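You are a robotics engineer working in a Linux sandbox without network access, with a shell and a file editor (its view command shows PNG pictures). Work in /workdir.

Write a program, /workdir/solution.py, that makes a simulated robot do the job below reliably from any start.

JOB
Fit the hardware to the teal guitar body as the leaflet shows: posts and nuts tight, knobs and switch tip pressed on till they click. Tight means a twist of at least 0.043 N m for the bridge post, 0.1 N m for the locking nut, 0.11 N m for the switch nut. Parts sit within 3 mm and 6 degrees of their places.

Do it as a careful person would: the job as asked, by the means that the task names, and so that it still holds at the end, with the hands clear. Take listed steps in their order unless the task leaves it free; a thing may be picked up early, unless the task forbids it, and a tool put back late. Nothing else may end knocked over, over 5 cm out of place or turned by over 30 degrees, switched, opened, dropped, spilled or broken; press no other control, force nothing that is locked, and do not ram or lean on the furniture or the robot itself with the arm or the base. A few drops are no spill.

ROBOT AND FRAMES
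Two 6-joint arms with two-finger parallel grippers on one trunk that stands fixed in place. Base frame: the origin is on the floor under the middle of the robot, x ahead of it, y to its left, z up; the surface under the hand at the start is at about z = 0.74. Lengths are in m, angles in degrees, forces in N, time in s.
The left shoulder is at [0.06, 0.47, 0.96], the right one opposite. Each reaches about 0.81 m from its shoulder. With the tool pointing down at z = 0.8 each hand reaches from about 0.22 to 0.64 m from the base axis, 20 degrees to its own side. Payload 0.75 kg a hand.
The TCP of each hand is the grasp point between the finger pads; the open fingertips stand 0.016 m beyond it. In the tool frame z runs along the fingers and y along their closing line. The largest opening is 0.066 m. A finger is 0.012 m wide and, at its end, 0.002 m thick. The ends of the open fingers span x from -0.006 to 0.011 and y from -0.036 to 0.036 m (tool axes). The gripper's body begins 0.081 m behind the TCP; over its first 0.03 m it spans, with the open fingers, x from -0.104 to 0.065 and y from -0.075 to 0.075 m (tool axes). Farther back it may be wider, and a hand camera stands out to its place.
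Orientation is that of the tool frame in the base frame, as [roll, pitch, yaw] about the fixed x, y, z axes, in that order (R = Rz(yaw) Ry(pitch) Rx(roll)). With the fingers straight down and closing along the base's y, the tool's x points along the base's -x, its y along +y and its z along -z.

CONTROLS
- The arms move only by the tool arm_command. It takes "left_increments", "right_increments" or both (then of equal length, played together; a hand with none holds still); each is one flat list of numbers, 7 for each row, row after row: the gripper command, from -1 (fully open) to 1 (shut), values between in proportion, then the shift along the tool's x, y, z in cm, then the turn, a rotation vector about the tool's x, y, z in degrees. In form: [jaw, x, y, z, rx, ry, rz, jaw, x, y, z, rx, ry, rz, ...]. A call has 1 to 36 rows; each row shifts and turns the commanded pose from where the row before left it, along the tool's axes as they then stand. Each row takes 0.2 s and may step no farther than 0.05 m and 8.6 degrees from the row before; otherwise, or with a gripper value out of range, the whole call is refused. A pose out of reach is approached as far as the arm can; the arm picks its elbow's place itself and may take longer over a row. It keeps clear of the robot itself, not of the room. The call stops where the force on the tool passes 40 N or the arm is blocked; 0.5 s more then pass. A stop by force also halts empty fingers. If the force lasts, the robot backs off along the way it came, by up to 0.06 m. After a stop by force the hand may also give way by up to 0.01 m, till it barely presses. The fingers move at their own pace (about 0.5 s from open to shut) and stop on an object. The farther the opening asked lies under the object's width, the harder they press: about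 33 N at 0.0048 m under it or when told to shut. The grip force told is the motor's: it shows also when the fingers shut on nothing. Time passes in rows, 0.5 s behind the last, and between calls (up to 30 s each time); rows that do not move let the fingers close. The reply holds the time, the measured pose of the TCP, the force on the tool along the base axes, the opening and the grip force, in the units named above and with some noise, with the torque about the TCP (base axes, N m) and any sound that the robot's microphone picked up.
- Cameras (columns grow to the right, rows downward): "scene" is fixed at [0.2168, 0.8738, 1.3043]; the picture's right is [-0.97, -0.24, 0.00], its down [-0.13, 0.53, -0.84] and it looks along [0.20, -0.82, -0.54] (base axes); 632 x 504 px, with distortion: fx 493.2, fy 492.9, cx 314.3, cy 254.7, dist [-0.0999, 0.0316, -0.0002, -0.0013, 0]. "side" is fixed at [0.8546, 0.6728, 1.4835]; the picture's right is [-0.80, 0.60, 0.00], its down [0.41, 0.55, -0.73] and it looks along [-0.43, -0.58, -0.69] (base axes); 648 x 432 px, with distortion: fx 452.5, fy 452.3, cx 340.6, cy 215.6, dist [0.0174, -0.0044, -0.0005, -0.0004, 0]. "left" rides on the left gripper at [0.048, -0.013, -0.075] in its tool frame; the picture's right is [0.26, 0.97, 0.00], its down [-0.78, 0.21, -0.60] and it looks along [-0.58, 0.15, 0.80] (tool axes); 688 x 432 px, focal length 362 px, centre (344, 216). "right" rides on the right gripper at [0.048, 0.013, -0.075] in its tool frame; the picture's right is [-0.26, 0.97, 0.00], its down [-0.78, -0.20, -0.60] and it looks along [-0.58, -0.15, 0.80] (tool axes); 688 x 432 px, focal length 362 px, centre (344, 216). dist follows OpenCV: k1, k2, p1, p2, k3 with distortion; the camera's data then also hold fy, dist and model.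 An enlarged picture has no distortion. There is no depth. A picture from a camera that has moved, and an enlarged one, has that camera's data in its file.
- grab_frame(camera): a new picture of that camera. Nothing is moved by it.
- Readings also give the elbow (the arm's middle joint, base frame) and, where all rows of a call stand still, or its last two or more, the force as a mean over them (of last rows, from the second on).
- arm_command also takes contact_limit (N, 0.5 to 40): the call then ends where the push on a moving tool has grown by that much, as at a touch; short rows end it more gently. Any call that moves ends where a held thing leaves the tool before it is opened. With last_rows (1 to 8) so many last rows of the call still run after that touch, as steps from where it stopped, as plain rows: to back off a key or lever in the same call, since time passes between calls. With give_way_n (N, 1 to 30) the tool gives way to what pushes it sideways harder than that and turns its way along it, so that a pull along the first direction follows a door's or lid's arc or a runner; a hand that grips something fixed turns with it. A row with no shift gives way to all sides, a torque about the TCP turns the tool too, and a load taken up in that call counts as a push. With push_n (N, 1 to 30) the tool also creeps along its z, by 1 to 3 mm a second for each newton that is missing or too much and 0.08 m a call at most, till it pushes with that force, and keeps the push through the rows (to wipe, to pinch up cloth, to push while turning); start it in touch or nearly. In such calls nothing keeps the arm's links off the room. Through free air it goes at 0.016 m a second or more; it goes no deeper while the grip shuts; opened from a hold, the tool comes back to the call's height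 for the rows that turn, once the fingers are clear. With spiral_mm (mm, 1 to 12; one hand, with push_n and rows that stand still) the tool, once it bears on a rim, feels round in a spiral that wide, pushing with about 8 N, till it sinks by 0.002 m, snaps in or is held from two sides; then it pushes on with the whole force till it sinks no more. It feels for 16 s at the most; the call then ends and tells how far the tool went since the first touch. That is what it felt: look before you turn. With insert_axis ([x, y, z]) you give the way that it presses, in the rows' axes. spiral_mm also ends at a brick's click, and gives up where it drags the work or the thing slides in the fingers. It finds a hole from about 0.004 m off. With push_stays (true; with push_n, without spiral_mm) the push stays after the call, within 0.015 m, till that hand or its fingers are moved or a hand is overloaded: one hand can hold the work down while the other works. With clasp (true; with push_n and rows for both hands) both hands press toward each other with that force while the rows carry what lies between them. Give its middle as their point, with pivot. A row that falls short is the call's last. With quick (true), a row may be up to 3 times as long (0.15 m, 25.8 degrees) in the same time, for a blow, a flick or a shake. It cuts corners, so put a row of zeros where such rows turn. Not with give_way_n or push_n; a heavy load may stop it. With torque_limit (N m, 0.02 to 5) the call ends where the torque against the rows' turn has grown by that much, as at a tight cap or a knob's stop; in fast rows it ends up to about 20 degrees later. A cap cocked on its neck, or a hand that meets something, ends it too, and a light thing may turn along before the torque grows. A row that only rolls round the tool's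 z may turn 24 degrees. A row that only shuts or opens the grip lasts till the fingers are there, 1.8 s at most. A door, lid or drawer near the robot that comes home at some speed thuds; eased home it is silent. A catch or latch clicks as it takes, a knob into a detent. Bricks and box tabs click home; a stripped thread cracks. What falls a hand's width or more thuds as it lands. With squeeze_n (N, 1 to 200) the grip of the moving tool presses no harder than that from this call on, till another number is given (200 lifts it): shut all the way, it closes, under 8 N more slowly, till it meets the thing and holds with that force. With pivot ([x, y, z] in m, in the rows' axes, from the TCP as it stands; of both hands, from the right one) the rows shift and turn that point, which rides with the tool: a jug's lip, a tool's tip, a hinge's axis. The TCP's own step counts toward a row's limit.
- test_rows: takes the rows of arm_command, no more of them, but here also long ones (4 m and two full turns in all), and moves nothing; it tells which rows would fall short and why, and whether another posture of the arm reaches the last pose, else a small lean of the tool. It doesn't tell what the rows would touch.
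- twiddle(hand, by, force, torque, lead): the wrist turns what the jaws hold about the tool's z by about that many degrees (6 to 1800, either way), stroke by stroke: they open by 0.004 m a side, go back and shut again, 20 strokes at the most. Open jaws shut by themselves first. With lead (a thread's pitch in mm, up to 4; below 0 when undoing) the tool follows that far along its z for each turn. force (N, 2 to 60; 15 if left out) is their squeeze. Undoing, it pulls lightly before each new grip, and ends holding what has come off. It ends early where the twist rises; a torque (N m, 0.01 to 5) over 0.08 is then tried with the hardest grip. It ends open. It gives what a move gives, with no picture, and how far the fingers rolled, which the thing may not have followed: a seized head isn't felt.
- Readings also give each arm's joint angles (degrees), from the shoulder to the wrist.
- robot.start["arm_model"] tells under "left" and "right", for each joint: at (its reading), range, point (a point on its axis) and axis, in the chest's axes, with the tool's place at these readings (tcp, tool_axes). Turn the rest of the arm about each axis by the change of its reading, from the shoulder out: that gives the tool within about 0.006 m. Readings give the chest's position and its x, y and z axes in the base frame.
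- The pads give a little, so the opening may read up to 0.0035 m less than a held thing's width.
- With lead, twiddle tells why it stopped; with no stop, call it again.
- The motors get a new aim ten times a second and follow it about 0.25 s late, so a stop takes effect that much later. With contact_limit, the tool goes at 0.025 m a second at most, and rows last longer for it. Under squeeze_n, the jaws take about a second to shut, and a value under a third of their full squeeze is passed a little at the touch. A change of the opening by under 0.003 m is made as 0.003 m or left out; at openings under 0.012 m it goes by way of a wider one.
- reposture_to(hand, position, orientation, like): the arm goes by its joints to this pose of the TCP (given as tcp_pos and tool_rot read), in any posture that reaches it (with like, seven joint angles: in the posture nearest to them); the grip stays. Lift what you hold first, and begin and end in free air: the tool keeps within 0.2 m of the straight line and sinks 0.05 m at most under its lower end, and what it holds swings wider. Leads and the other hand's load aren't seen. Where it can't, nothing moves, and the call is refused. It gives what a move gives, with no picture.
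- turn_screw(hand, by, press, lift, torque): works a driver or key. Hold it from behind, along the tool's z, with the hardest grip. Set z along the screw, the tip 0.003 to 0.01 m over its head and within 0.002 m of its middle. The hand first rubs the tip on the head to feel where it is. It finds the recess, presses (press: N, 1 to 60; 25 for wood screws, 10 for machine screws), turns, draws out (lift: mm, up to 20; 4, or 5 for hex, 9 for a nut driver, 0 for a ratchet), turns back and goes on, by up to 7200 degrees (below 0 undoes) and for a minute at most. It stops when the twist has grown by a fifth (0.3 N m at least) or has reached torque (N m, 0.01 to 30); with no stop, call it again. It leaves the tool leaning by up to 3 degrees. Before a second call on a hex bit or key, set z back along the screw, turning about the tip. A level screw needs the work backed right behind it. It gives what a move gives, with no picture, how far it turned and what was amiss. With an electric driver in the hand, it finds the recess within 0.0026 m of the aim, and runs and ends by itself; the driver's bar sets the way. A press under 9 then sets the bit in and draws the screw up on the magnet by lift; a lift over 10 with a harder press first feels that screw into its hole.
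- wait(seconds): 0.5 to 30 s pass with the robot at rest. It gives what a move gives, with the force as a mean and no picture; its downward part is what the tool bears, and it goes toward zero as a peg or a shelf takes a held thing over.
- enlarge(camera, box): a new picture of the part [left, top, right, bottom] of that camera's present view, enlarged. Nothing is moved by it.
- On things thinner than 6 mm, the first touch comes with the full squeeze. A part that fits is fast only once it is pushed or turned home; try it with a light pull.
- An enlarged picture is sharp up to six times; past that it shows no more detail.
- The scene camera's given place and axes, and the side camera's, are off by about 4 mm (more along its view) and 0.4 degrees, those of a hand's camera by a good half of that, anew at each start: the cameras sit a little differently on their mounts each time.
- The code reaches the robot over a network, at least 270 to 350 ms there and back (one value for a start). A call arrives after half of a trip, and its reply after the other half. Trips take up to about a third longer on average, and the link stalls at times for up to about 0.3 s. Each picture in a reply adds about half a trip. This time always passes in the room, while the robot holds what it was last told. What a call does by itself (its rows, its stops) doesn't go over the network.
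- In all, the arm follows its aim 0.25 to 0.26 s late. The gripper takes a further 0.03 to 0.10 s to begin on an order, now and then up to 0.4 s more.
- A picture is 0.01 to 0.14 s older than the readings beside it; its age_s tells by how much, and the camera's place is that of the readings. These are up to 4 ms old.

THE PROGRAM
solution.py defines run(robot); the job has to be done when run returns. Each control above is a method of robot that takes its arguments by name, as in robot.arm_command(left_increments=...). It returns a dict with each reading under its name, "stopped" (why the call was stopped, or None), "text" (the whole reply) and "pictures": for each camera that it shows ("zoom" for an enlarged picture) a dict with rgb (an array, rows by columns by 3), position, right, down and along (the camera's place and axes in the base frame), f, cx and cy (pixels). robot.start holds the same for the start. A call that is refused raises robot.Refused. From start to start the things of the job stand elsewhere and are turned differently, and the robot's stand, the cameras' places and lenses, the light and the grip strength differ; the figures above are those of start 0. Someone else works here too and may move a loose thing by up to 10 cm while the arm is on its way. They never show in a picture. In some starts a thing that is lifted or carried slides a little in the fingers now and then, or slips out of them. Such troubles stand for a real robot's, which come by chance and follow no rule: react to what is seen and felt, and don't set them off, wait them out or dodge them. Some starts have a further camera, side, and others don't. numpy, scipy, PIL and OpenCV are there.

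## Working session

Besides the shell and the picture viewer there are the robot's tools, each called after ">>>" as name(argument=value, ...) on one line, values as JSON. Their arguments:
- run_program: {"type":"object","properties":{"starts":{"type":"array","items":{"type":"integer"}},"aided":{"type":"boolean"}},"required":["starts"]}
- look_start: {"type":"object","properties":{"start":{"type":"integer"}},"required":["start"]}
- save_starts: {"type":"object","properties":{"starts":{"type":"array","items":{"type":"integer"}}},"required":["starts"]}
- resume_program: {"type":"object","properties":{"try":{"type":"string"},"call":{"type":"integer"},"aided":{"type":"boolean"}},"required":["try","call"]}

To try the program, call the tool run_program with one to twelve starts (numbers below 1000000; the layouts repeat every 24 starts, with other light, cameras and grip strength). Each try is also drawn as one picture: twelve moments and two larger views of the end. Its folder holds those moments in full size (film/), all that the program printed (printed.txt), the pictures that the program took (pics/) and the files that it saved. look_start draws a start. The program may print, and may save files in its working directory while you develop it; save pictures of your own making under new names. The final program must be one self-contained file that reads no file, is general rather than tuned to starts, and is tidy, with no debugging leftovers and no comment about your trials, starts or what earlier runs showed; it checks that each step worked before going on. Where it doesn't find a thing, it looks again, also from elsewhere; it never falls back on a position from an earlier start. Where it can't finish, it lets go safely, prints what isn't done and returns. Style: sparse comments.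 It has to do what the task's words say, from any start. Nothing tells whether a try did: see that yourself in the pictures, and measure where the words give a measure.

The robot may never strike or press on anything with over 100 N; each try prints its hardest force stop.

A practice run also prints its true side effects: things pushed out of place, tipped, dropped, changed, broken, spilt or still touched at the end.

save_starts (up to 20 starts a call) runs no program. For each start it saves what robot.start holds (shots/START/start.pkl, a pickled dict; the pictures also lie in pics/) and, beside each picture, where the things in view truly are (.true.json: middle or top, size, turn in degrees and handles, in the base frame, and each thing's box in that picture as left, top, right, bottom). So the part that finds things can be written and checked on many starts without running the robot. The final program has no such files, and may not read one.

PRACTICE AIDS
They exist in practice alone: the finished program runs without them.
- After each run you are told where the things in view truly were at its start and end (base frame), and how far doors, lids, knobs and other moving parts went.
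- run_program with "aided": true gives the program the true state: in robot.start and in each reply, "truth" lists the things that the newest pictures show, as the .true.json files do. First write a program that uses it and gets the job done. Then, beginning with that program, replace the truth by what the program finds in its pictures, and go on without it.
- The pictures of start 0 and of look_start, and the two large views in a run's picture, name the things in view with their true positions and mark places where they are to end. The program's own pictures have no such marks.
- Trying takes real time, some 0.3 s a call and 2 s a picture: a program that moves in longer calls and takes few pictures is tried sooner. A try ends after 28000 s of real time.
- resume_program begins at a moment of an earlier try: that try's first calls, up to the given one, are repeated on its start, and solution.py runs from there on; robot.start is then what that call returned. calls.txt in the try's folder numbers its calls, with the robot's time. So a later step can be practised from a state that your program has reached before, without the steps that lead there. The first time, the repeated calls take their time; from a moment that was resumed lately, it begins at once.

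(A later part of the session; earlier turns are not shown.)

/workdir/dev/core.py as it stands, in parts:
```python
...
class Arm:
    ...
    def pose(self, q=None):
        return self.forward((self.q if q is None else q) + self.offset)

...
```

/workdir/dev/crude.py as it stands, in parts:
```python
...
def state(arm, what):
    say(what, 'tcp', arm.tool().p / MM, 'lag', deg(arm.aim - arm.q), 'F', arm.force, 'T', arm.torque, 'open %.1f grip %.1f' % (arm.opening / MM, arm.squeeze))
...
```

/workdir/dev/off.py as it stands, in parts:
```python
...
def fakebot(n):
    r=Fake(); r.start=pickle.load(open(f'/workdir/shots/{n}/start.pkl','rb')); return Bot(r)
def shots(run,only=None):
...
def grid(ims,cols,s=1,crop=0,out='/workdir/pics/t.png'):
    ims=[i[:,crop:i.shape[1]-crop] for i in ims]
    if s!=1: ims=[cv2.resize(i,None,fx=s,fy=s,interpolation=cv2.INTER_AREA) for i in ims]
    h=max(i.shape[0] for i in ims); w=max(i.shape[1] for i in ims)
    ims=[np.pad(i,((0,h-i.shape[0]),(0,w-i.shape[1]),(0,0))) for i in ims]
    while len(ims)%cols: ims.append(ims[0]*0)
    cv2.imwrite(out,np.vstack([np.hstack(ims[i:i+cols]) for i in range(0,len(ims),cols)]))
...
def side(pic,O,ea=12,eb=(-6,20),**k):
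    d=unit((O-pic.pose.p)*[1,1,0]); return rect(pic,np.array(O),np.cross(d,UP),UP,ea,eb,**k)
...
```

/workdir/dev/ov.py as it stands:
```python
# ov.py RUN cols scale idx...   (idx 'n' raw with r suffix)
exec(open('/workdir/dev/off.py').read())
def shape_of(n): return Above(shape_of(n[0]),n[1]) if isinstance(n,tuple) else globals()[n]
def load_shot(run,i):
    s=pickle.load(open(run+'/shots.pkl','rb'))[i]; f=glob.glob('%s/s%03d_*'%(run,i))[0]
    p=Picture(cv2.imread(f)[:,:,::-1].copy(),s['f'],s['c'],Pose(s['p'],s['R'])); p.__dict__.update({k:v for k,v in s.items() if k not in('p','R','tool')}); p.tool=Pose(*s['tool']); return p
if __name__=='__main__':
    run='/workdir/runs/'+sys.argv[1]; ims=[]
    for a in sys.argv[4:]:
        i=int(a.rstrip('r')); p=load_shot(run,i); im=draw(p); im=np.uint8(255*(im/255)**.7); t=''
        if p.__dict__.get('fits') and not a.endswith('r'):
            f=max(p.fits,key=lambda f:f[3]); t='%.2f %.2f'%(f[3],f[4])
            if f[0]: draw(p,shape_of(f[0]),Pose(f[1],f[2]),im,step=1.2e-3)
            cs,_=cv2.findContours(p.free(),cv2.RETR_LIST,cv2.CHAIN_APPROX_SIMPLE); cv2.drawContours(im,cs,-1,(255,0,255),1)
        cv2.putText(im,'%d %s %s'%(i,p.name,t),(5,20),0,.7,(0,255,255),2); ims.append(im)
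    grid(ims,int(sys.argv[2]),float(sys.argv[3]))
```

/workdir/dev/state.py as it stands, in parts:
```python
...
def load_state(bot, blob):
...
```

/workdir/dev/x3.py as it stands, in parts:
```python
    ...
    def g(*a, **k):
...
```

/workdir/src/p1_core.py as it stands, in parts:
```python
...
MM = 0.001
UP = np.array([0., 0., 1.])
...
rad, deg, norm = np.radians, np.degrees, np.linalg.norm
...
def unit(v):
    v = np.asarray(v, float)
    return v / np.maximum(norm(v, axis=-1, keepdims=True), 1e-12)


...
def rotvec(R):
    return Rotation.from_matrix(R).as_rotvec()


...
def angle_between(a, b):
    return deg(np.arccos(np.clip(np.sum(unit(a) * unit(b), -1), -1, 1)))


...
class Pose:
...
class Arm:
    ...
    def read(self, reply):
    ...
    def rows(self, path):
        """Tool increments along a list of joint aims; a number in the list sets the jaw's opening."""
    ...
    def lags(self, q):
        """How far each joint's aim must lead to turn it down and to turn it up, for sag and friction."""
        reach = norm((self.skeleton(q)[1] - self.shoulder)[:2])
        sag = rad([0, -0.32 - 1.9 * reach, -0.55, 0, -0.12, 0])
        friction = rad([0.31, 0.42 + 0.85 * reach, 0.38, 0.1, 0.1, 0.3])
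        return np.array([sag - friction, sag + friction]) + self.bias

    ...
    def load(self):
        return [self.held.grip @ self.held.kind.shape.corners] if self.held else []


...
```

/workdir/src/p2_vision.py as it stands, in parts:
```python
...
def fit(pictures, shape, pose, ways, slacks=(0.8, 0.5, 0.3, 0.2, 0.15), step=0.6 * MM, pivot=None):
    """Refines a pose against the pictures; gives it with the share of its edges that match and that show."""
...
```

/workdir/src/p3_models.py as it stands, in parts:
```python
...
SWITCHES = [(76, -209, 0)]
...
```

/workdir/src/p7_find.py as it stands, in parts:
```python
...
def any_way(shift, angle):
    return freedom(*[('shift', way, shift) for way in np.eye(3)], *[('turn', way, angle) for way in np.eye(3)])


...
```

```bash
cd /workdir; cat dev/devrun.py dev/state.py
```

```text
# ---- dev harness
import pickle, time, traceback
np.set_printoptions(precision=2, suppress=True, linewidth=200)
CAL = {18: ([0.23,0.35,-0.19,0.05,0.00,-2.76,1.92,-0.90,0.45,-0.06,-0.17,0.08],[0.26,0.06,0.08,-1.54,0.74,0.15,5.41,1.06,-2.84,0.08,0.02,0.01])}
OUT = open('out.txt', 'w')
SHOTS, LOG = [], []
NOW = [0., 0]
def say(*a):
    print('[%d %.0fs]' % (NOW[1], NOW[0]), *a, file=OUT, flush=True)
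def setcal(b, n):
    for arm, c in zip(b.arms, CAL[n]):
        arm.offset = rad(c[:6]); arm.mount = np.r_[np.array(c[6:9]) / 1000, rad(c[9:])]
def keep(name, pic, **kw):
    cv2.imwrite('s%03d_%s.jpg' % (len(SHOTS), name), pic.rgb[:, :, ::-1], [cv2.IMWRITE_JPEG_QUALITY, 97])
    SHOTS.append(dict(name=name, p=pic.pose.p, R=pic.pose.R, f=pic.f, c=pic.c, q=pic.q, side=pic.arm.side, opening=pic.opening, tool=(pic.tool.p, pic.tool.R), call=NOW[1], fingers=pic.fingers, **kw))
    return pic
_call = Bot.call
def call(self, name, **kw):
    aims = [a.aim.copy() for a in self.arms]
    r = _call(self, name, **kw)
    NOW[1] += 1
    NOW[0] = r.get('clock', NOW[0])
    LOG.append(dict(name=name, kw=kw, r={k: v for k, v in r.items() if k not in ('pictures',)}, aims=aims, qs=[a.q.copy() for a in self.arms], n=NOW[1]))
    extra = [l for l in r.get('text', '').split('\n') if l and not l.startswith(('clock', 'left_', 'right_', 'chest', 'truth')) and 'joints allow' not in l]
    if extra and name not in ('enlarge', 'grab_frame'): say('   >>', name, ' | '.join(extra)[:400])
    return r
Bot.call = call
def dump():
    pickle.dump(LOG, open('log.pkl', 'wb')); pickle.dump(SHOTS, open('shots.pkl', 'wb'))
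def run(robot):
    try:
        main(robot)
    except Exception:
        say(traceback.format_exc())
    finally:
        dump()
import base64, zlib
def save_state(w):
    P = lambda p: None if p is None else (p.p, p.R)
    arms = w.bot.arms
    return zlib.compress(pickle.dumps(dict(cal=[np.r_[a.offset, a.mount] for a in arms], body=P(w.body), mat=P(w.mat), hull=w.hull, front=w.front,
        parts=[(p.kind.name, P(p.pose), P(p.grip), p.last, p.fitted, p.moved) for p in w.parts], held=[w.parts.index(a.held) if a.held else None for a in arms], jaw=[a.jaw for a in arms], aim=[a.aim for a in arms], bias=[a.bias for a in arms])))
def load_state(bot, blob):
    d = pickle.loads(zlib.decompress(blob)); P = lambda p: None if p is None else Pose(*p)
    kinds = {k.name: k for k in globals().values() if isinstance(k, Kind)}
    w = World.__new__(World); w.bot, w.chart, w.hull, w.front, w.parts = bot, Chart(0, MM), d['hull'], d['front'], []
    for name, pose, grip, last, fitted, moved in d['parts']:
        p = Part(kinds[name], P(pose)); p.grip, p.last, p.fitted, p.moved = P(grip), last, fitted, moved; w.parts.append(p)
    for a, c, h in zip(bot.arms, d['cal'], d['held']): a.offset, a.mount, a.held = c[:6], c[6:], None if h is None else w.parts[h]
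    w.build(P(d['body']), P(d['mat'])); w.saved = d
    return w
```

```bash
cd /workdir; python dev/ov.py 023_start18 3 0.7 15 15r 17r 21 23r 16; grep -v nudge runs/023_start18/out.txt | grep -v "travel\|set_yaw" | cut -c1-170 | sed 's/  */ /g' | sed -n 101,130p
```

```text
[337 580s] plan 0s (right, None, P[-0. 0.3 16.8] tilt 175.0 yaw -179.7, Place(P[ 564.4 -234.4 790.8] tilt 0.0 yaw -0.1), 0.4567) switch nut
[338 582s] >> arm_command stops so far: 1, the hardest at 40 N
[339 582s] aim_by 2s [0. 0. 0.] s27
[340 582s] check_load 0s 0.8314 s28 grip [-2.32 -0.41 0.33] axis [-0.08 0.02 -1. ] q[ 23. 49. 54. 6. 77. -98.] open 17.4 sq 30
[341 585s] >> arm_command stops so far: 1, the hardest at 40 N
[342 587s] >> arm_command stops so far: 1, the hardest at 40 N
[343 588s] >> arm_command stops so far: 1, the hardest at 40 N
[344 589s] >> arm_command stops so far: 1, the hardest at 40 N
[345 590s] >> arm_command stops so far: 1, the hardest at 40 N
[346 592s] >> arm_command stops so far: 1, the hardest at 40 N
[347 593s] >> arm_command stops so far: 1, the hardest at 40 N
[348 594s] >> arm_command stops so far: 1, the hardest at 40 N
[349 596s] >> arm_command stops so far: 1, the hardest at 40 N
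[349 596s] home 11s miss [-0.78 -0.38 0.06]
[350 597s] >> arm_command stops so far: 1, the hardest at 40 N
[351 598s] >> arm_command stops so far: 1, the hardest at 40 N
[352 600s] >> arm_command stops so far: 1, the hardest at 40 N
[352 600s] sink 4s 0.00501 
[353 601s] >> reposture_to stops so far: 1, the hardest at 40 N
[354 602s] >> arm_command stops so far: 1, the hardest at 40 N
[355 604s] >> arm_command stops so far: 1, the hardest at 40 N
[356 604s] aim_by 2s [-3.39 -2.42 0. ] s29
[357 604s] check_load 0s 0.8424 s30 grip [-2.4 -0.42 0.43] axis [-0.08 0.02 -1. ] q[ 23. 49. 53. 6. 78. -98.] open 17.4 sq 29
[358 607s] >> arm_command stops so far: 1, the hardest at 40 N
[359 609s] >> arm_command stops so far: 1, the hardest at 40 N
[360 610s] >> arm_command stops so far: 1, the hardest at 40 N
[360 610s] home 3s miss [ 0.29 -0.31 -0.67]
[361 612s] >> arm_command stops so far: 1, the hardest at 40 N
[362 613s] >> arm_command stops so far: 1, the hardest at 40 N
[362 613s] sink 3s 0.005777 
```

View /workdir/pics/t.png

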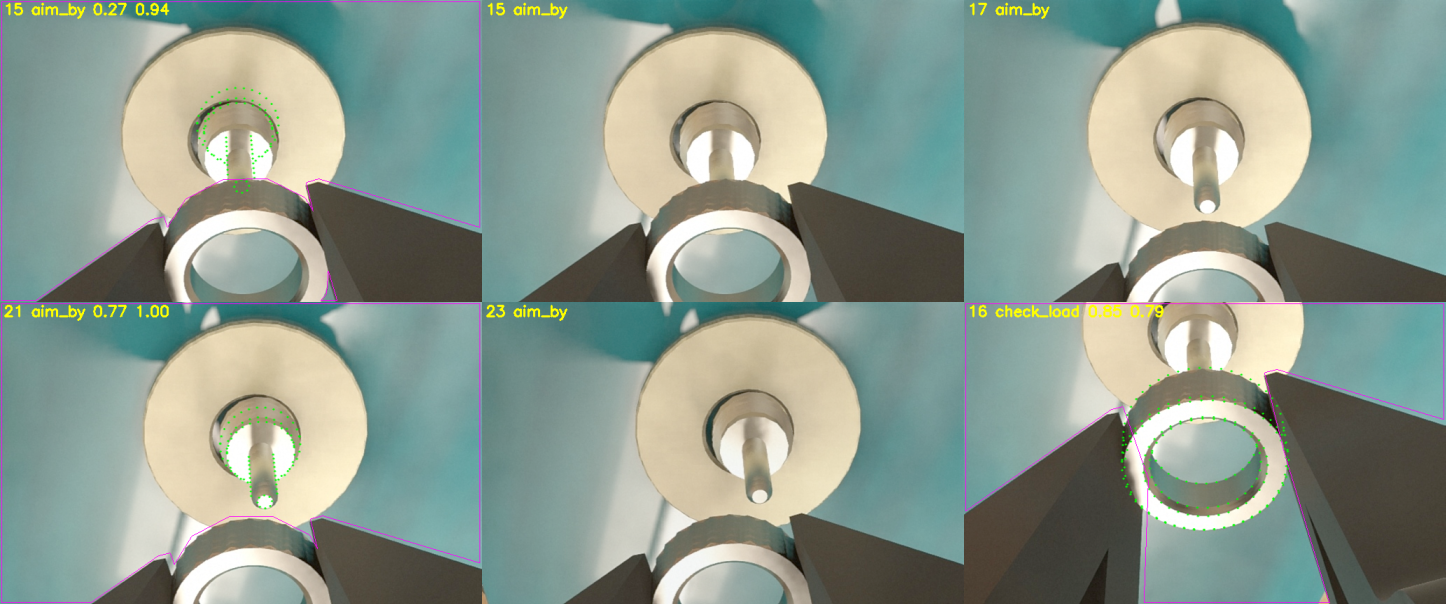

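```bash
cd /workdir; cat dev/shape.py; cat dev/off.py | head -70; ls runs/023_start18 | head -60
```

```text
exec(open('/workdir/dev/off.py').read())
def tune(name,make,x0,pics,pose,ways,step=.5e-3,show=None,pre=.004):
    x=np.array(x0,float); sh=make(*x)
    ps=[slide(p,sh,pose,pre,.3e-3)[1] for p in pics]
    for p,q in zip(pics,ps):
        d=q.p-pose.p; p.pose=p.pose+(-d); p.smaller={}
    for sl in (.5,.3,.2,.15,.12,.12):
        pose=fit(pics,sh,pose,ways,(sl,sl),step)[0]
        for p in pics:
            q=fit([p],sh,pose,freedom(('shift',p.pose.R[:,0],.002),('shift',p.pose.R[:,1],.002)),(sl,sl),step)[0]
            p.pose=p.pose+(pose.p-q.p); p.smaller={}
        sm=[p.shrunk(sl*MM/1.0/p.grain(pose.p)) for p in pics]
        def score(x):
            s=make(*x); t=0
            for m in sm:
                X,uv,n=outline_in(m,s,pose,step); k=m.sees(X); uv,n=uv[k],n[k]
                t+=np.log1p(edge_strength(cv2.remap(m.tensor,uv[None].astype(np.float32),None,cv2.INTER_LINEAR)[0],n[:,0],n[:,1])).mean()
            return t
        best=score(x)
        for i in range(len(x)):
            for d in (sl*.6,-sl*.6,sl*.25,-sl*.25):
                for _ in range(3):
                    y=x.copy(); y[i]+=d; s=score(y)
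                    if s>best+1e-3: best,x=s,y
                    else: break
        sh=make(*x)
    pose,m,v=fit(pics,sh,pose,ways,(.2,.15),step)
    print(name,x,'pose',pose.p*1e3,pose.axis,'match %.2f'%m,flush=True)
    return [draw(p,sh,pose,step=step,text=name) for p in (pics if show is None else [pics[i] for i in show])]
import sys,pickle,glob,cv2,time,numpy as np
np.set_printoptions(precision=2,suppress=True,linewidth=200)
for f in sorted(glob.glob('/workdir/src/p*.py')): exec(compile(open(f).read(),f,'exec'))
class Fake: pass
def fakebot(n):
    r=Fake(); r.start=pickle.load(open(f'/workdir/shots/{n}/start.pkl','rb')); return Bot(r)
def shots(run,only=None):
    out=[]
    for i,s in enumerate(pickle.load(open(run+'/shots.pkl','rb'))):
        if only and not any(o in s['name'] for o in only): continue
        f=glob.glob('%s/s%03d_*'%(run,i))[0]
        p=Picture(cv2.imread(f)[:,:,::-1].copy(),s['f'],s['c'],Pose(s['p'],s['R'])); p.i=i
        p.__dict__.update({k:v for k,v in s.items() if k not in('p','R','tool')})
        if 'tool' in s:
            p.tool=Pose(*s['tool']); p.fingers=s.get('fingers') or [(p.pose.inv@p.tool)@c for c in finger_hulls(p.opening)]
        out.append(p)
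    return out
def draw(pic,shape=None,pose=None,im=None,col=(0,255,0),step=.6e-3,text=None):
    if im is None: im=np.ascontiguousarray(pic.rgb[:,:,::-1]).astype(np.uint8)
    if shape is not None:
        for u in outline_in(pic,shape,pose,step)[1]:
            if abs(u).max()<3000: cv2.circle(im,(int(u[0]*16),int(u[1]*16)),14,col,-1,cv2.LINE_AA,4)
    if text: cv2.putText(im,text,(125,20),0,.6,(0,255,255),2)
    return im
def grid(ims,cols,s=1,crop=0,out='/workdir/pics/t.png'):
    ims=[i[:,crop:i.shape[1]-crop] for i in ims]
    if s!=1: ims=[cv2.resize(i,None,fx=s,fy=s,interpolation=cv2.INTER_AREA) for i in ims]
    h=max(i.shape[0] for i in ims); w=max(i.shape[1] for i in ims)
    ims=[np.pad(i,((0,h-i.shape[0]),(0,w-i.shape[1]),(0,0))) for i in ims]
    while len(ims)%cols: ims.append(ims[0]*0)
    cv2.imwrite(out,np.vstack([np.hstack(ims[i:i+cols]) for i in range(0,len(ims),cols)]))
def rect(pic,O,a,b,ea,eb,k=16,step=2):
    xs=np.arange(-ea,ea,1/k); ys=np.arange(eb[1],eb[0],-1/k)
    P=O+xs[None,:,None]*a/1000+ys[:,None,None]*b/1000
    im=cv2.remap(pic.rgb[:,:,::-1],pic.project(P).astype(np.float32),None,cv2.INTER_LINEAR); g=im.copy()
    for x in range(-int(ea//step)*step,int(ea)+1,step):
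        u=int((x+ea)*k); cv2.line(g,(u,0),(u,len(ys)),(0,255,0) if x%(5*step) else (0,0,255)); cv2.putText(im,str(x),(u-5,10),0,.33,(255,255,0))
    for y in range(-int(-eb[0]//step)*step,int(eb[1])+1,step):
        v=int((eb[1]-y)*k); cv2.line(g,(0,v),(len(xs),v),(0,255,0) if y%(5*step) else (0,0,255)); cv2.putText(im,str(y),(0,v+3),0,.33,(255,255,0))
    im=cv2.addWeighted(im,.8,g,.2,0); cv2.putText(im,getattr(pic,'name',''),(30,len(ys)-5),0,.5,(0,255,255)); return im
def tri(pics,uvs):
    A=np.zeros((3,3));b=np.zeros(3)
    for p,uv in zip(pics,uvs):
        d=unit(p.ray(uv)); M=np.eye(3)-np.outer(d,d); A+=M;b+=M@p.pose.p
    return np.linalg.solve(A,b)
def side(pic,O,ea=12,eb=(-6,20),**k):
    d=unit((O-pic.pose.p)*[1,1,0]); return rect(pic,np.array(O),np.cross(d,UP),UP,ea,eb,**k)
def survey_of(run,n=None,only=['wide']):
    n=int(run.split('start')[-1]) if n is None else n
    b=fakebot(n%24); P=shots(run,only)
    for p in P: p.arm=b.left if p.side=='left' else b.right; p.arm.place_picture(p)
    return b,P
def calibrated(run):
    b,P=survey_of(run)
    for a,c in zip(b.arms,pickle.load(open(run+'/cal.pkl','rb'))[0]): a.offset,a.mount=c[:6],c[6:]
    for p in P: p.arm.place_picture(p)
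    return b,P
def mosaic(P,z,cell=.001,slant=45,**k):
    ch=Chart(z,cell,**k); A=np.array([np.where(ch.shown(p,slant)[...,None]>0,ch.warp(p,p.rgb),np.nan) for p in P],np.float16)
    import warnings; warnings.simplefilter('ignore')
    out=np.zeros(A.shape[1:],np.uint8)
    for i in range(0,len(out),50): out[i:i+50]=np.nan_to_num(np.nanmedian(A[:,i:i+50].astype(np.float32),0))
    return ch,out
def topview(ch,im,step=.05):
    im=np.ascontiguousarray(im[::-1,::-1,::-1]); H,W=im.shape[:2]
    for x in np.arange(.0,1,step):
        r=int(H-1-(x-ch.low[0])/ch.cell); cv2.line(im,(0,r),(12,r),(0,255,0)); cv2.putText(im,'%.2f'%x,(14,r+4),0,.4,(0,255,0))
    for y in np.arange(-.8,.8,step):
        c=int(W-1-(y-ch.low[1])/ch.cell); cv2.line(im,(c,0),(c,12),(0,255,0)); cv2.putText(im,'%.2f'%y,(c-14,24),0,.35,(0,255,0))
    return im
calls.txt
film
film.png
log.pkl
out.txt
pics
printed.txt
s000_spot.jpg
s001_check_load.jpg
s002_check_load.jpg
s003_spot.jpg
s004_spot.jpg
s005_check_load.jpg
s006_aim_by.jpg
s007_check_load.jpg
s008_spot.jpg
s009_spot.jpg
s010_check_load.jpg
s011_check_load.jpg
s012_spot.jpg
s013_spot.jpg
s014_check_load.jpg
s015_aim_by.jpg
s016_check_load.jpg
s017_aim_by.jpg
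s018_check_load.jpg
s019_aim_by.jpg
s020_check_load.jpg
s021_aim_by.jpg
s022_check_load.jpg
s023_aim_by.jpg
s024_check_load.jpg
s025_aim_by.jpg
s026_check_load.jpg
s027_aim_by.jpg
s028_check_load.jpg
s029_aim_by.jpg
s030_check_load.jpg
s031_aim_by.jpg
s032_check_load.jpg
s033_aim_by.jpg
s034_check_load.jpg
s035_aim_by.jpg
s036_check_load.jpg
s037_aim_by.jpg
s038_check_load.jpg
s039_aim_by.jpg
s040_check_load.jpg
s041_aim_by.jpg
s042_check_load.jpg
s043_aim_by.jpg
s044_check_load.jpg
s045_aim_by.jpg
s046_check_load.jpg
s047_aim_by.jpg
s048_check_load.jpg
s049_aim_by.jpg
s050_check_load.jpg
s051_aim_by.jpg
s052_check_load.jpg
```

```bash
cd /workdir; cat > /tmp/a1.py <<'E'
__name__='x'
exec(open('/workdir/dev/ov.py').read()); exec(open('/workdir/dev/state.py').read())
ims=[]
for n,ids in ((18,(6,8,17,23)),(9,(28,34,40,64))):
    w=load_state(fakebot(n),open('/workdir/states/%d.bin'%n,'rb').read()); O=w.body@(np.array(SWITCHES[0])*MM); print(O)
    for i in ids:
        p=load_shot('/workdir/runs/023_start%d'%n,i); print(i,angle_between(p.pose.p-O,UP))
        ims.append(side(p,O,12,(-8,30),k=14))
grid(ims,4)
E
OMP_NUM_THREADS=1 python /tmp/a1.py
```

```text
[ 0.56 -0.23  0.79]
6 18.619843868232497
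8 26.911533081392587
17 26.297701671510115
23 25.432666057847253
[ 0.56 -0.08  0.79]
28 51.59702386066959
34 45.29111441465796
40 35.68118894391521
64 37.009505432154846
```

View /workdir/pics/t.png

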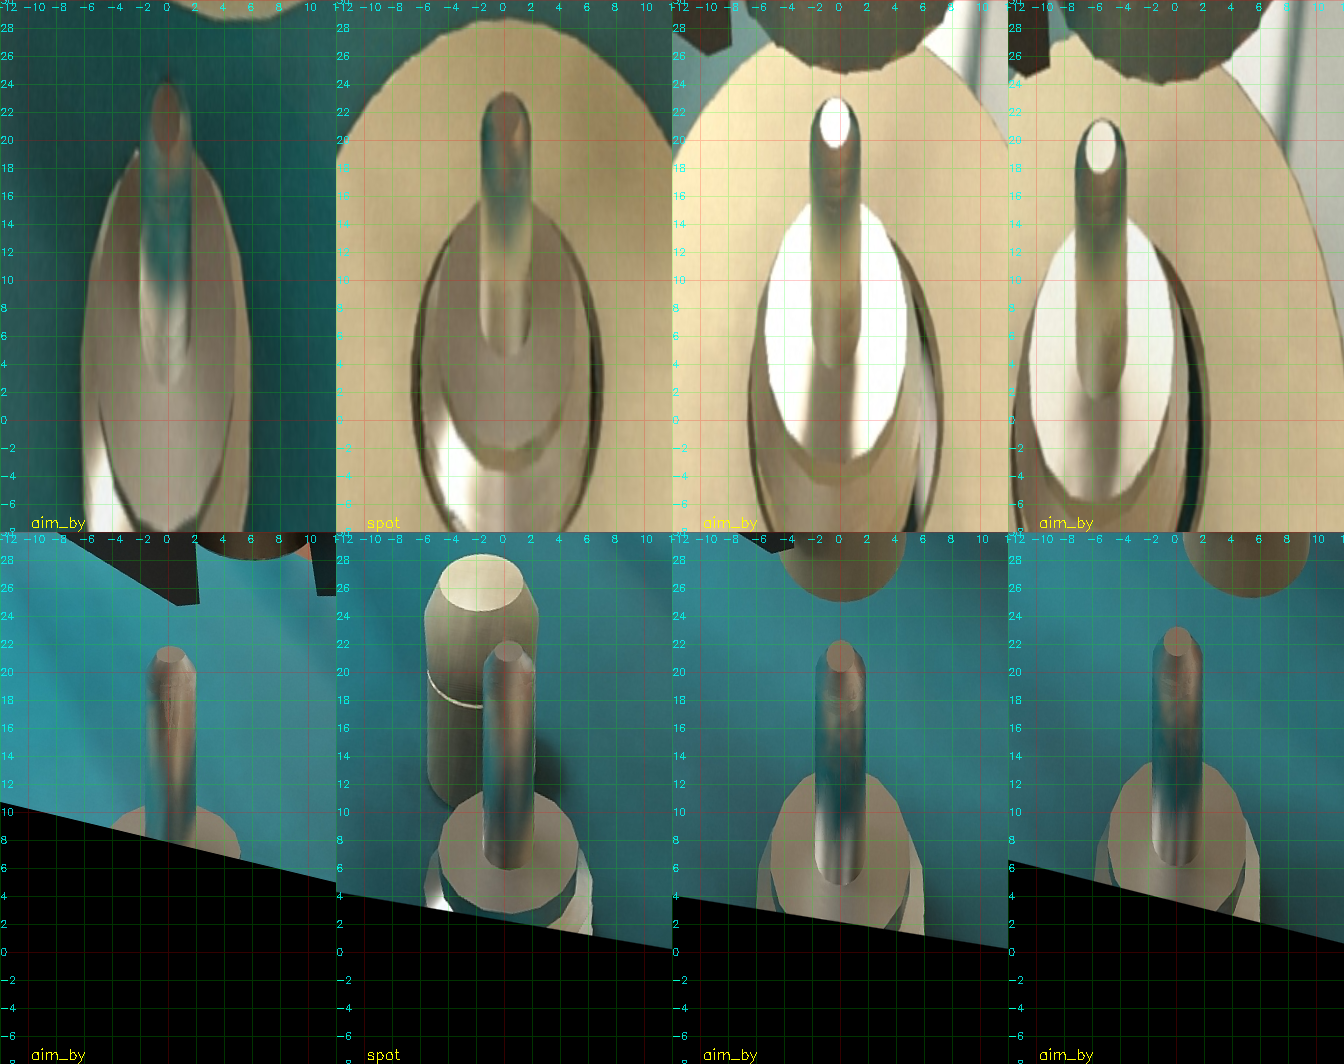

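```bash
cd /workdir; awk -F'[][ ]' '{n=$2+0} n>=282 && n<=312' runs/023_start18/out.txt | cut -c1-170 | sed 's/  */ /g'; python - <<'E'
import pickle
L=pickle.load(open('/workdir/runs/023_start18/log.pkl','rb'))
last=None
for e in L:
    t=e['r'].get('truth')
    if t and e['n']>200 and e['n']<340:
        b=[x for x in t if 'body' in x['name']] if isinstance(t,list) else t
        s=str([(x.get('middle') or x.get('top'),x.get('turn')) for x in b]) if b else None
        if s and s!=last: print(e['n'],s); last=s
print(t[0] if t else None)
E
```

```text
[282 503s] aim_by 4s [0. 0. 0.] s15
[283 503s] check_load 0s 0.8459 s16 grip [-1.06 -0.39 0.11] axis [-0.12 0. -0.99] q[ 22. 49. 54. 8. 78. -99.] open 17.4 sq 30
[284 506s] set_yaw 3s miss [-2.08 1.04 1.45] turn [ 0.18 -0.1 0.2 ]
[285 508s] nudge [-2.05 1.1 -4.52] got [-2.12 1.15 -5.32] strain [-1.26 -0.24 -1.3 ] F [3.7 0. 2.9]
[286 509s] nudge [ 0.07 -0.05 -0.73] got [ 0.03 -0.02 -0.17] strain [-0.54 0.11 -0.63] F [4.5 0.9 7.8]
[286 509s] home 3s miss [ 0.04 -0.03 -0.56]
[287 511s] nudge [ 0.04 -0.03 -2.5 ] got [ 0.15 -0. -0.02] strain [-0.42 0.24 -1.86] F [ 3.8 -0.1 8.9]
[288 512s] nudge [-0. -0. -2.5] got [-0.01 -0.01 -0.13] strain [-0.45 0.25 -4.23] F [ 2.5 -1.4 11.9]
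[288 512s] sink 2s 0.005709 
[291 516s] travel 2s right q[ 22. 49. 54. 8. 77. -99.] open 17.4 sq 30
[292 516s] aim_by 2s [-0.35 0. 0. ] s17
[293 516s] check_load 0s 0.8567 s18 grip [-1.3 -0.39 0.07] axis [-0.11 0. -0.99] q[ 22. 49. 54. 8. 77. -99.] open 17.4 sq 30
[294 520s] set_yaw 3s miss [-0.57 0.1 -1.14] turn [ 0.19 0.3 -0.12]
[295 521s] nudge [-0.66 0.15 -5.82] got [-0.14 0.43 -7.75] strain [-0.63 -0.16 -0.65] F [ 0. -0.9 2.2]
[296 523s] nudge [-0.52 -0.28 -0.89] got [ 0.06 0.01 -0.03] strain [-1.09 -0.49 -1.43] F [3.6 2.1 4.7]
[297 524s] nudge [-0.59 -0.3 -0.86] got [ 0.06 0.01 -0. ] strain [-1.67 -0.88 -2.53] F [2.6 1.5 6.1]
[297 524s] home 4s miss [-0.64 -0.31 -0.86]
[298 525s] nudge [-0. -0. -2.5] got [ 0.12 -0.03 -0.25] strain [-1.45 -1.4 -4.43] F [ 3.2 1. 10. ]
[298 525s] sink 1s 0.005903 
[301 530s] travel 2s right q[ 22. 49. 53. 8. 78. -99.] open 17.4 sq 30
[302 530s] aim_by 2s [-2.46 -0.79 0. ] s19
[303 530s] check_load 0s 0.8507 s20 grip [-1.28 -0.39 0.1 ] axis [-0.1 0. -0.99] q[ 22. 49. 54. 8. 78. -99.] open 17.4 sq 30
[304 533s] set_yaw 3s miss [-1.16 -0.14 0.44] turn [-0.16 0.18 -0.05]
[305 534s] nudge [-1.21 -0.18 -5.03] got [-0.83 0.14 -6.52] strain [-0.4 -0.37 -0.52] F [2. 0.9 4. ]
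[305 534s] home 2s miss [-0.38 -0.32 -0.54]
[306 536s] nudge [-0.38 -0.32 -2.5 ] got [ 0.15 0.04 -0.09] strain [-0.92 -0.9 -2.95] F [4.5 2.5 8.5]
[307 537s] nudge [-0. -0. -2.5] got [ 0.07 0.03 -0.08] strain [-1.07 -0.7 -5.35] F [3.3 1.4 9.6]
[307 537s] sink 3s 0.005665 
[310 542s] travel 2s right q[ 23. 49. 54. 7. 78. -99.] open 17.4 sq 30
[311 542s] aim_by 2s [-3.08 -1.12 0. ] s21
[312 542s] check_load 0s 0.8429 s22 grip [-1.54 -0.38 0.11] axis [-0.1 0. -1. ] q[ 22. 49. 54. 7. 77. -99.] open 17.4 sq 30
{'name': 'covered pickup', 'centre': [0.429, -0.407, 0.753], 'size': [0.038, 0.07, 0.026], 'yaw': -52.0, 'tilt': 0, 'foot_top_z': [0.74, 0.766]}
```

```bash
cd /workdir; cat > /tmp/a2.py <<'E'
__name__='x'
exec(open('/workdir/dev/ov.py').read())
for run in sorted(glob.glob('/workdir/runs/023_*')):
    S=pickle.load(open(run+'/shots.pkl','rb'))
    for i,s in enumerate(S):
        if s['name']=='check_load' and S[i-1]['name']=='spot':
            f=s['fits'][0]; sh=shape_of(f[0]); a,b=Pose(f[5],f[6]),Pose(f[1],f[2]); m=UP*sh.height/2
            d=(b@m-a@m)*1e3; ray=unit(a@m-s['p']); T=Pose(*s['tool'])
            # scale seen at the spot
            p=load_shot(run,i-1); g=p.fits[0]; P0=Pose(g[1],g[2]); r0=unit(P0@m-p.pose.p)
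            q,mm,_=fit([p],sh,P0,any_way(5e-3,3),(.5,.3,.2,.2))
            dd=(q@m-P0@m)@r0; dist=norm(P0@m-p.pose.p)
            print(run[-7:],i,'%-10s'%f[0],'%.2f'%f[3],'along ray %5.2f'%(d@ray),'perp',T.R.T@(d-ray*(d@ray)),'turn',deg(T.R.T@rotvec(b.R@a.R.T)),'| spot depth %5.2f (%.2f%%) m %.2f'%(dd*1e3,dd/dist*100,mm))
E
OMP_NUM_THREADS=1 python /tmp/a2.py | sed 's/  */ /g' | sort -k3,3
```

```text
_start7 57 BRIDGE 0.67 along ray -0.57 perp [ 0.09 -0.46 -0.02] turn [-0.34 0.21 0.14] | spot depth -0.44 (-0.36%) m 0.78
_start7 61 BRIDGE 0.71 along ray 0.97 perp [-0.25 0.11 -0.15] turn [ 0.28 -0.17 -0.35] | spot depth -0.72 (-0.59%) m 0.74
_start9 1 KNOB 0.74 along ray 0.00 perp [ 0.27 -0.07 0.13] turn [-0.15 -0.05 -0.01] | spot depth -0.19 (-0.16%) m 0.84
_start9 11 KNOB 0.70 along ray 0.21 perp [ 0.41 -0.04 0.19] turn [ 0.2 2.25 -0.02] | spot depth -0.08 (-0.06%) m 0.78
_start9 16 KNOB 0.70 along ray -0.11 perp [ 0.2 -0.07 0.1 ] turn [ 0.03 -0.38 -0.02] | spot depth -0.20 (-0.16%) m 0.79
_start9 6 KNOB 0.76 along ray -0.39 perp [ 0.04 -0. 0.02] turn [ 0.19 -0.16 -0. ] | spot depth -0.17 (-0.14%) m 0.84
start16 21 NUT 0.67 along ray -0.01 perp [0.34 0.43 0.12] turn [ 0.25 -0.07 -0.01] | spot depth -0.25 (-0.19%) m 0.68
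start16 36 NUT 0.65 along ray 0.24 perp [0.12 0.38 0.02] turn [ 0.22 0.71 -0.01] | spot depth 0.12 (0.09%) m 0.73
_start4 1 PICKUP 0.73 along ray 0.39 perp [-0.65 0.54 -0.21] turn [ 0.09 0.29 -0.41] | spot depth 0.30 (0.23%) m 0.68
_start4 6 PICKUP 0.67 along ray 0.08 perp [-0.03 0.49 0.05] turn [0.22 0.16 0.37] | spot depth 0.26 (0.19%) m 0.73
_start7 12 POST 0.74 along ray -0.69 perp [0.28 0.3 0.11] turn [-0.03 0.1 0.01] | spot depth 0.93 (0.69%) m 0.54
_start7 36 POST 0.66 along ray -0.12 perp [0.73 0.3 0.34] turn [ 0.17 -2.12 0.09] | spot depth 0.07 (0.06%) m 0.62
_start7 43 POST 0.79 along ray -0.11 perp [-0.25 0.24 -0.16] turn [-0.33 0.3 0.03] | spot depth 0.30 (0.22%) m 0.61
_start7 5 POST 0.61 along ray -1.22 perp [-0.46 0.35 -0.29] turn [ 0.22 -0.05 -0.09] | spot depth -2.36 (-1.73%) m 0.49
_start4 11 RING 0.60 along ray -0.21 perp [-0.2 0.48 -0.03] turn [ 0. 0.22 -0.12] | spot depth 0.34 (0.25%) m 0.67
_start4 46 RING 0.56 along ray 0.53 perp [0.25 0.55 0.19] turn [ 0.26 0.19 -0.11] | spot depth 0.65 (0.51%) m 0.66
start16 1 SPACER 0.75 along ray 0.29 perp [0.14 0.35 0.03] turn [-0.01 -0.48 0. ] | spot depth 3.86 (3.04%) m 0.73
start16 6 SPACER 0.77 along ray 0.62 perp [-0.53 0.32 -0.29] turn [ 0.27 -2.28 0.01] | spot depth 1.76 (1.35%) m 0.76
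start18 10 SWITCH_NUT 0.65 along ray -0.76 perp [0.32 0.44 0.11] turn [-0.02 0.69 -0. ] | spot depth 0.45 (0.36%) m 0.79
start18 14 SWITCH_NUT 0.78 along ray -0.72 perp [-0.42 -0.46 -0.29] turn [ 0.11 -0.54 0.01] | spot depth -1.22 (-0.96%) m 0.73
start16 11 TAILPIECE 0.65 along ray -1.97 perp [-0.54 -0.54 -0.34] turn [-0.16 1.44 0.4 ] | spot depth -3.84 (-2.91%) m 0.73
start16 15 TAILPIECE 0.51 along ray 0.83 perp [-0.49 0.23 -0.28] turn [-0.24 0.49 0.08] | spot depth -2.32 (-1.82%) m 0.58
_start9 23 TIP 0.10 along ray 0.32 perp [-0.78 -0.07 -0.37] turn [-0.01 0.11 0. ] | spot depth -1.56 (-1.31%) m 0.83
_start9 27 TIP 0.74 along ray 0.65 perp [-1.11 0.12 -0.6 ] turn [ 0.05 0.12 -0.01] | spot depth -1.99 (-1.49%) m 0.89
_start9 39 TIP 0.67 along ray -0.34 perp [-0.24 -0.07 -0.13] turn [-0.24 -0.84 0.02] | spot depth -2.59 (-2.01%) m 0.88
_start9 63 TIP 0.74 along ray -0.82 perp [ 0.5 -0.06 0.24] turn [-0.22 0.18 0.02] | spot depth -2.74 (-2.10%) m 0.86
start18 1 WASHER 0.85 along ray -0.23 perp [0.31 0.53 0.09] turn [ 0.19 0.19 -0.01] | spot depth 0.17 (0.14%) m 0.83
start18 5 WASHER 0.03 along ray -0.00 perp [-0.37 0.02 -0.2 ] turn [-0.01 -0.03 -0. ] | spot depth 0.24 (0.18%) m 0.86
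```

```bash
cd /workdir; cat > /tmp/a3.py <<'E'
exec(open('/workdir/dev/off.py').read())
b=fakebot(4); rows=[]
for run in sorted(glob.glob('/workdir/runs/023_*')):
    L=pickle.load(open(run+'/log.pkl','rb')); seq=0
    for k in range(1,len(L)):
        e=L[k]
        if e['name'] in('enlarge','grab_frame'): continue
        if e['name']!='arm_command': seq+=1; continue
        for a,arm in enumerate(b.arms):
            inc=e['kw'].get(arm.side+'_increments')
            if inc is None: continue
            inc=np.reshape(inc,(-1,7))
            if abs(inc[:,4:]).max()>1e-4: seq+=1; continue
            if abs(inc[:,1:4]).max()<1e-6: continue
            q0,q1,aim=L[k-1]['qs'][a],e['qs'][a],e['aims'][a]
            rows.append((int(run.split('start')[1]),seq,a,e['n'],*q0,*q1,*aim,*L[k-1]['aims'][a],*e['r'][arm.side+'_contact_force']))
D=np.array(rows); np.save('/tmp/nudges.npy',D); print(D.shape)
q0,q1,aim=D[:,4:10],D[:,10:16],D[:,16:22]
import matplotlib
E
OMP_NUM_THREADS=1 python /tmp/a3.py 2>&1 | tail -3
cat > /tmp/a4.py <<'E'
exec(open('/workdir/dev/off.py').read())
b=fakebot(4); D=np.load('/tmp/nudges.npy'); q0,q1,aim,aim0=D[:,4:10],D[:,10:16],D[:,16:22],D[:,22:28]
dq=deg(q1-q0); lag=deg(aim-q1)
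for j in range(6):
    same,opp=[],[]
    for i in range(len(D)):
        if abs(dq[i,j])<0.1: continue
        for k in range(i-1,max(i-5,0),-1):
            if (D[k,:3]!=D[i,:3]).any(): break
            if abs(dq[k,j])>=0.1:
                arm=b.arms[int(D[i,2])]; dn,up=deg(arm.lags(q1[i]))
                (same if dq[k,j]*dq[i,j]>0 else opp).append(((lag[i,j]-lag[k,j])*np.sign(dq[i,j]),(up-dn)[j],D[i,0],abs(deg(q1[i,3])),abs(dq[i,j])))
                break
    same,opp=np.array(same),np.array(opp)
    P=lambda x:np.percentile(x,[10,25,50,75,90]) if len(x) else None
    print('j',j+1,'same',len(same),P(same[:,0]),'| opp',len(opp),P(opp[:,0]),'model',np.median(opp[:,1]))
    for n in (4,7,9,16,18):
        o=opp[opp[:,2]==n]; print('     ',n,len(o),P(o[:,0]),np.median(o[:,1]) if len(o) else '')
E
OMP_NUM_THREADS=1 python /tmp/a4.py
```

```text
  File "/tmp/a3.py", line 19, in <module>
    import matplotlib
ModuleNotFoundError: No module named 'matplotlib'
j 1 same 3 [-0.07 -0.03  0.03  0.08  0.12] | opp 11 [0.51 0.52 0.54 0.58 0.6 ] model 0.62
      4 1 [0.55 0.55 0.55 0.55 0.55] 0.62
      7 6 [0.51 0.52 0.53 0.58 0.62] 0.62
      9 3 [0.51 0.52 0.52 0.55 0.57] 0.62
      16 1 [0.59 0.59 0.59 0.59 0.59] 0.62
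      18 0 None 
j 2 same 60 [-0.23 -0.16  0.02  0.12  0.22] | opp 4 [-0.44 -0.42  0.04  0.59  0.78] model 1.7938259537387609
      4 0 None 
      7 0 None 
      9 0 None 
      16 0 None 
      18 4 [-0.44 -0.42  0.04  0.59  0.78] 1.7938259537387609
j 3 same 86 [-0.34 -0.18 -0.07  0.06  0.21] | opp 12 [0.39 0.61 0.89 1.04 1.23] model 0.7600000000000001
      4 0 None 
      7 0 None 
      9 4 [0.48 0.61 0.83 0.99 1.  ] 0.7600000000000001
      16 2 [0.83 0.86 0.92 0.98 1.01] 0.7600000000000001
      18 6 [0.31 0.47 0.88 1.2  1.3 ] 0.7600000000000001Traceback (most recent call last):
  File "/tmp/a4.py", line 16, in <module>
    print('j',j+1,'same',len(same),P(same[:,0]),'| opp',len(opp),P(opp[:,0]),'model',np.median(opp[:,1]))
                                                                   ~~~^^^^^
IndexError: too many indices for array: array is 1-dimensional, but 2 were indexed
```

```bash
cd /workdir; sed -i 's/abs(inc\[:,4:\]).max()>1e-4/abs(inc[:,4:]).max()>0.03/; /import matplotlib/d' /tmp/a3.py; OMP_NUM_THREADS=1 python /tmp/a3.py; OMP_NUM_THREADS=1 python /tmp/a4.py
```

```text
(829, 31)
j 1 same 25 [-0.2  -0.12 -0.09  0.03  0.18] | opp 100 [0.43 0.48 0.52 0.57 0.63] model 0.62
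      4 36 [0.42 0.47 0.51 0.55 0.58] 0.62
      7 10 [0.5  0.52 0.57 0.62 0.71] 0.62
      9 46 [0.43 0.47 0.51 0.55 0.6 ] 0.62
      16 3 [0.5  0.53 0.59 0.61 0.63] 0.62
      18 5 [0.61 0.69 0.76 0.78 1.07] 0.62
j 2 same 167 [-0.27 -0.12 -0.01  0.08  0.16] | opp 10 [-0.42 -0.34  0.47  0.73  0.92] model 1.784682729464877
      4 0 None 
      7 1 [1.04 1.04 1.04 1.04 1.04] 1.8298461346508188
      9 1 [0.55 0.55 0.55 0.55 0.55] 1.7460644115851043
      16 0 None 
      18 8 [-0.43 -0.38  0.09  0.56  0.83] 1.784682729464877
j 3 same 285 [-0.37 -0.2  -0.06  0.1   0.25] | opp 54 [0.56 0.67 0.86 1.01 1.18] model 0.7600000000000001
      4 6 [0.59 0.66 0.9  1.03 1.09] 0.7600000000000001
      7 10 [0.55 0.59 0.71 0.91 0.99] 0.7600000000000001
      9 19 [0.61 0.67 0.89 0.99 1.19] 0.7600000000000001
      16 6 [0.72 0.81 0.85 0.97 1.02] 0.7600000000000001
      18 13 [0.45 0.8  0.96 1.11 1.33] 0.7600000000000001
j 4 same 83 [-0.2  -0.13 -0.04  0.02  0.07] | opp 37 [0.15 0.22 0.3  0.35 0.39] model 0.2
      4 1 [0.18 0.18 0.18 0.18 0.18] 0.2
      7 3 [0.16 0.18 0.21 0.25 0.28] 0.2
      9 31 [0.18 0.27 0.32 0.36 0.4 ] 0.2
      16 0 None 
      18 2 [-0.24 -0.23 -0.22 -0.2  -0.2 ] 0.2
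j 5 same 380 [-0.2  -0.09  0.01  0.12  0.23] | opp 85 [-0.13  0.04  0.18  0.28  0.39] model 0.19999999999999998
      4 19 [-0.1  -0.02  0.12  0.22  0.26] 0.19999999999999998
      7 11 [-0.03  0.1   0.17  0.19  0.21] 0.19999999999999998
      9 31 [-0.    0.08  0.2   0.36  0.42] 0.19999999999999998
      16 4 [0.04 0.05 0.08 0.14 0.22] 0.19999999999999998
      18 20 [-0.24 -0.07  0.26  0.34  0.51] 0.19999999999999998
j 6 same 115 [-0.17 -0.11 -0.03  0.03  0.12] | opp 82 [0.52 0.59 0.66 0.75 0.83] model 0.6
      4 22 [0.51 0.58 0.63 0.68 0.74] 0.6
      7 13 [0.51 0.54 0.56 0.59 0.66] 0.6
      9 40 [0.56 0.66 0.72 0.8  0.87] 0.6
      16 1 [0.71 0.71 0.71 0.71 0.71] 0.6
      18 6 [0.59 0.6  0.67 0.74 0.75] 0.6
```

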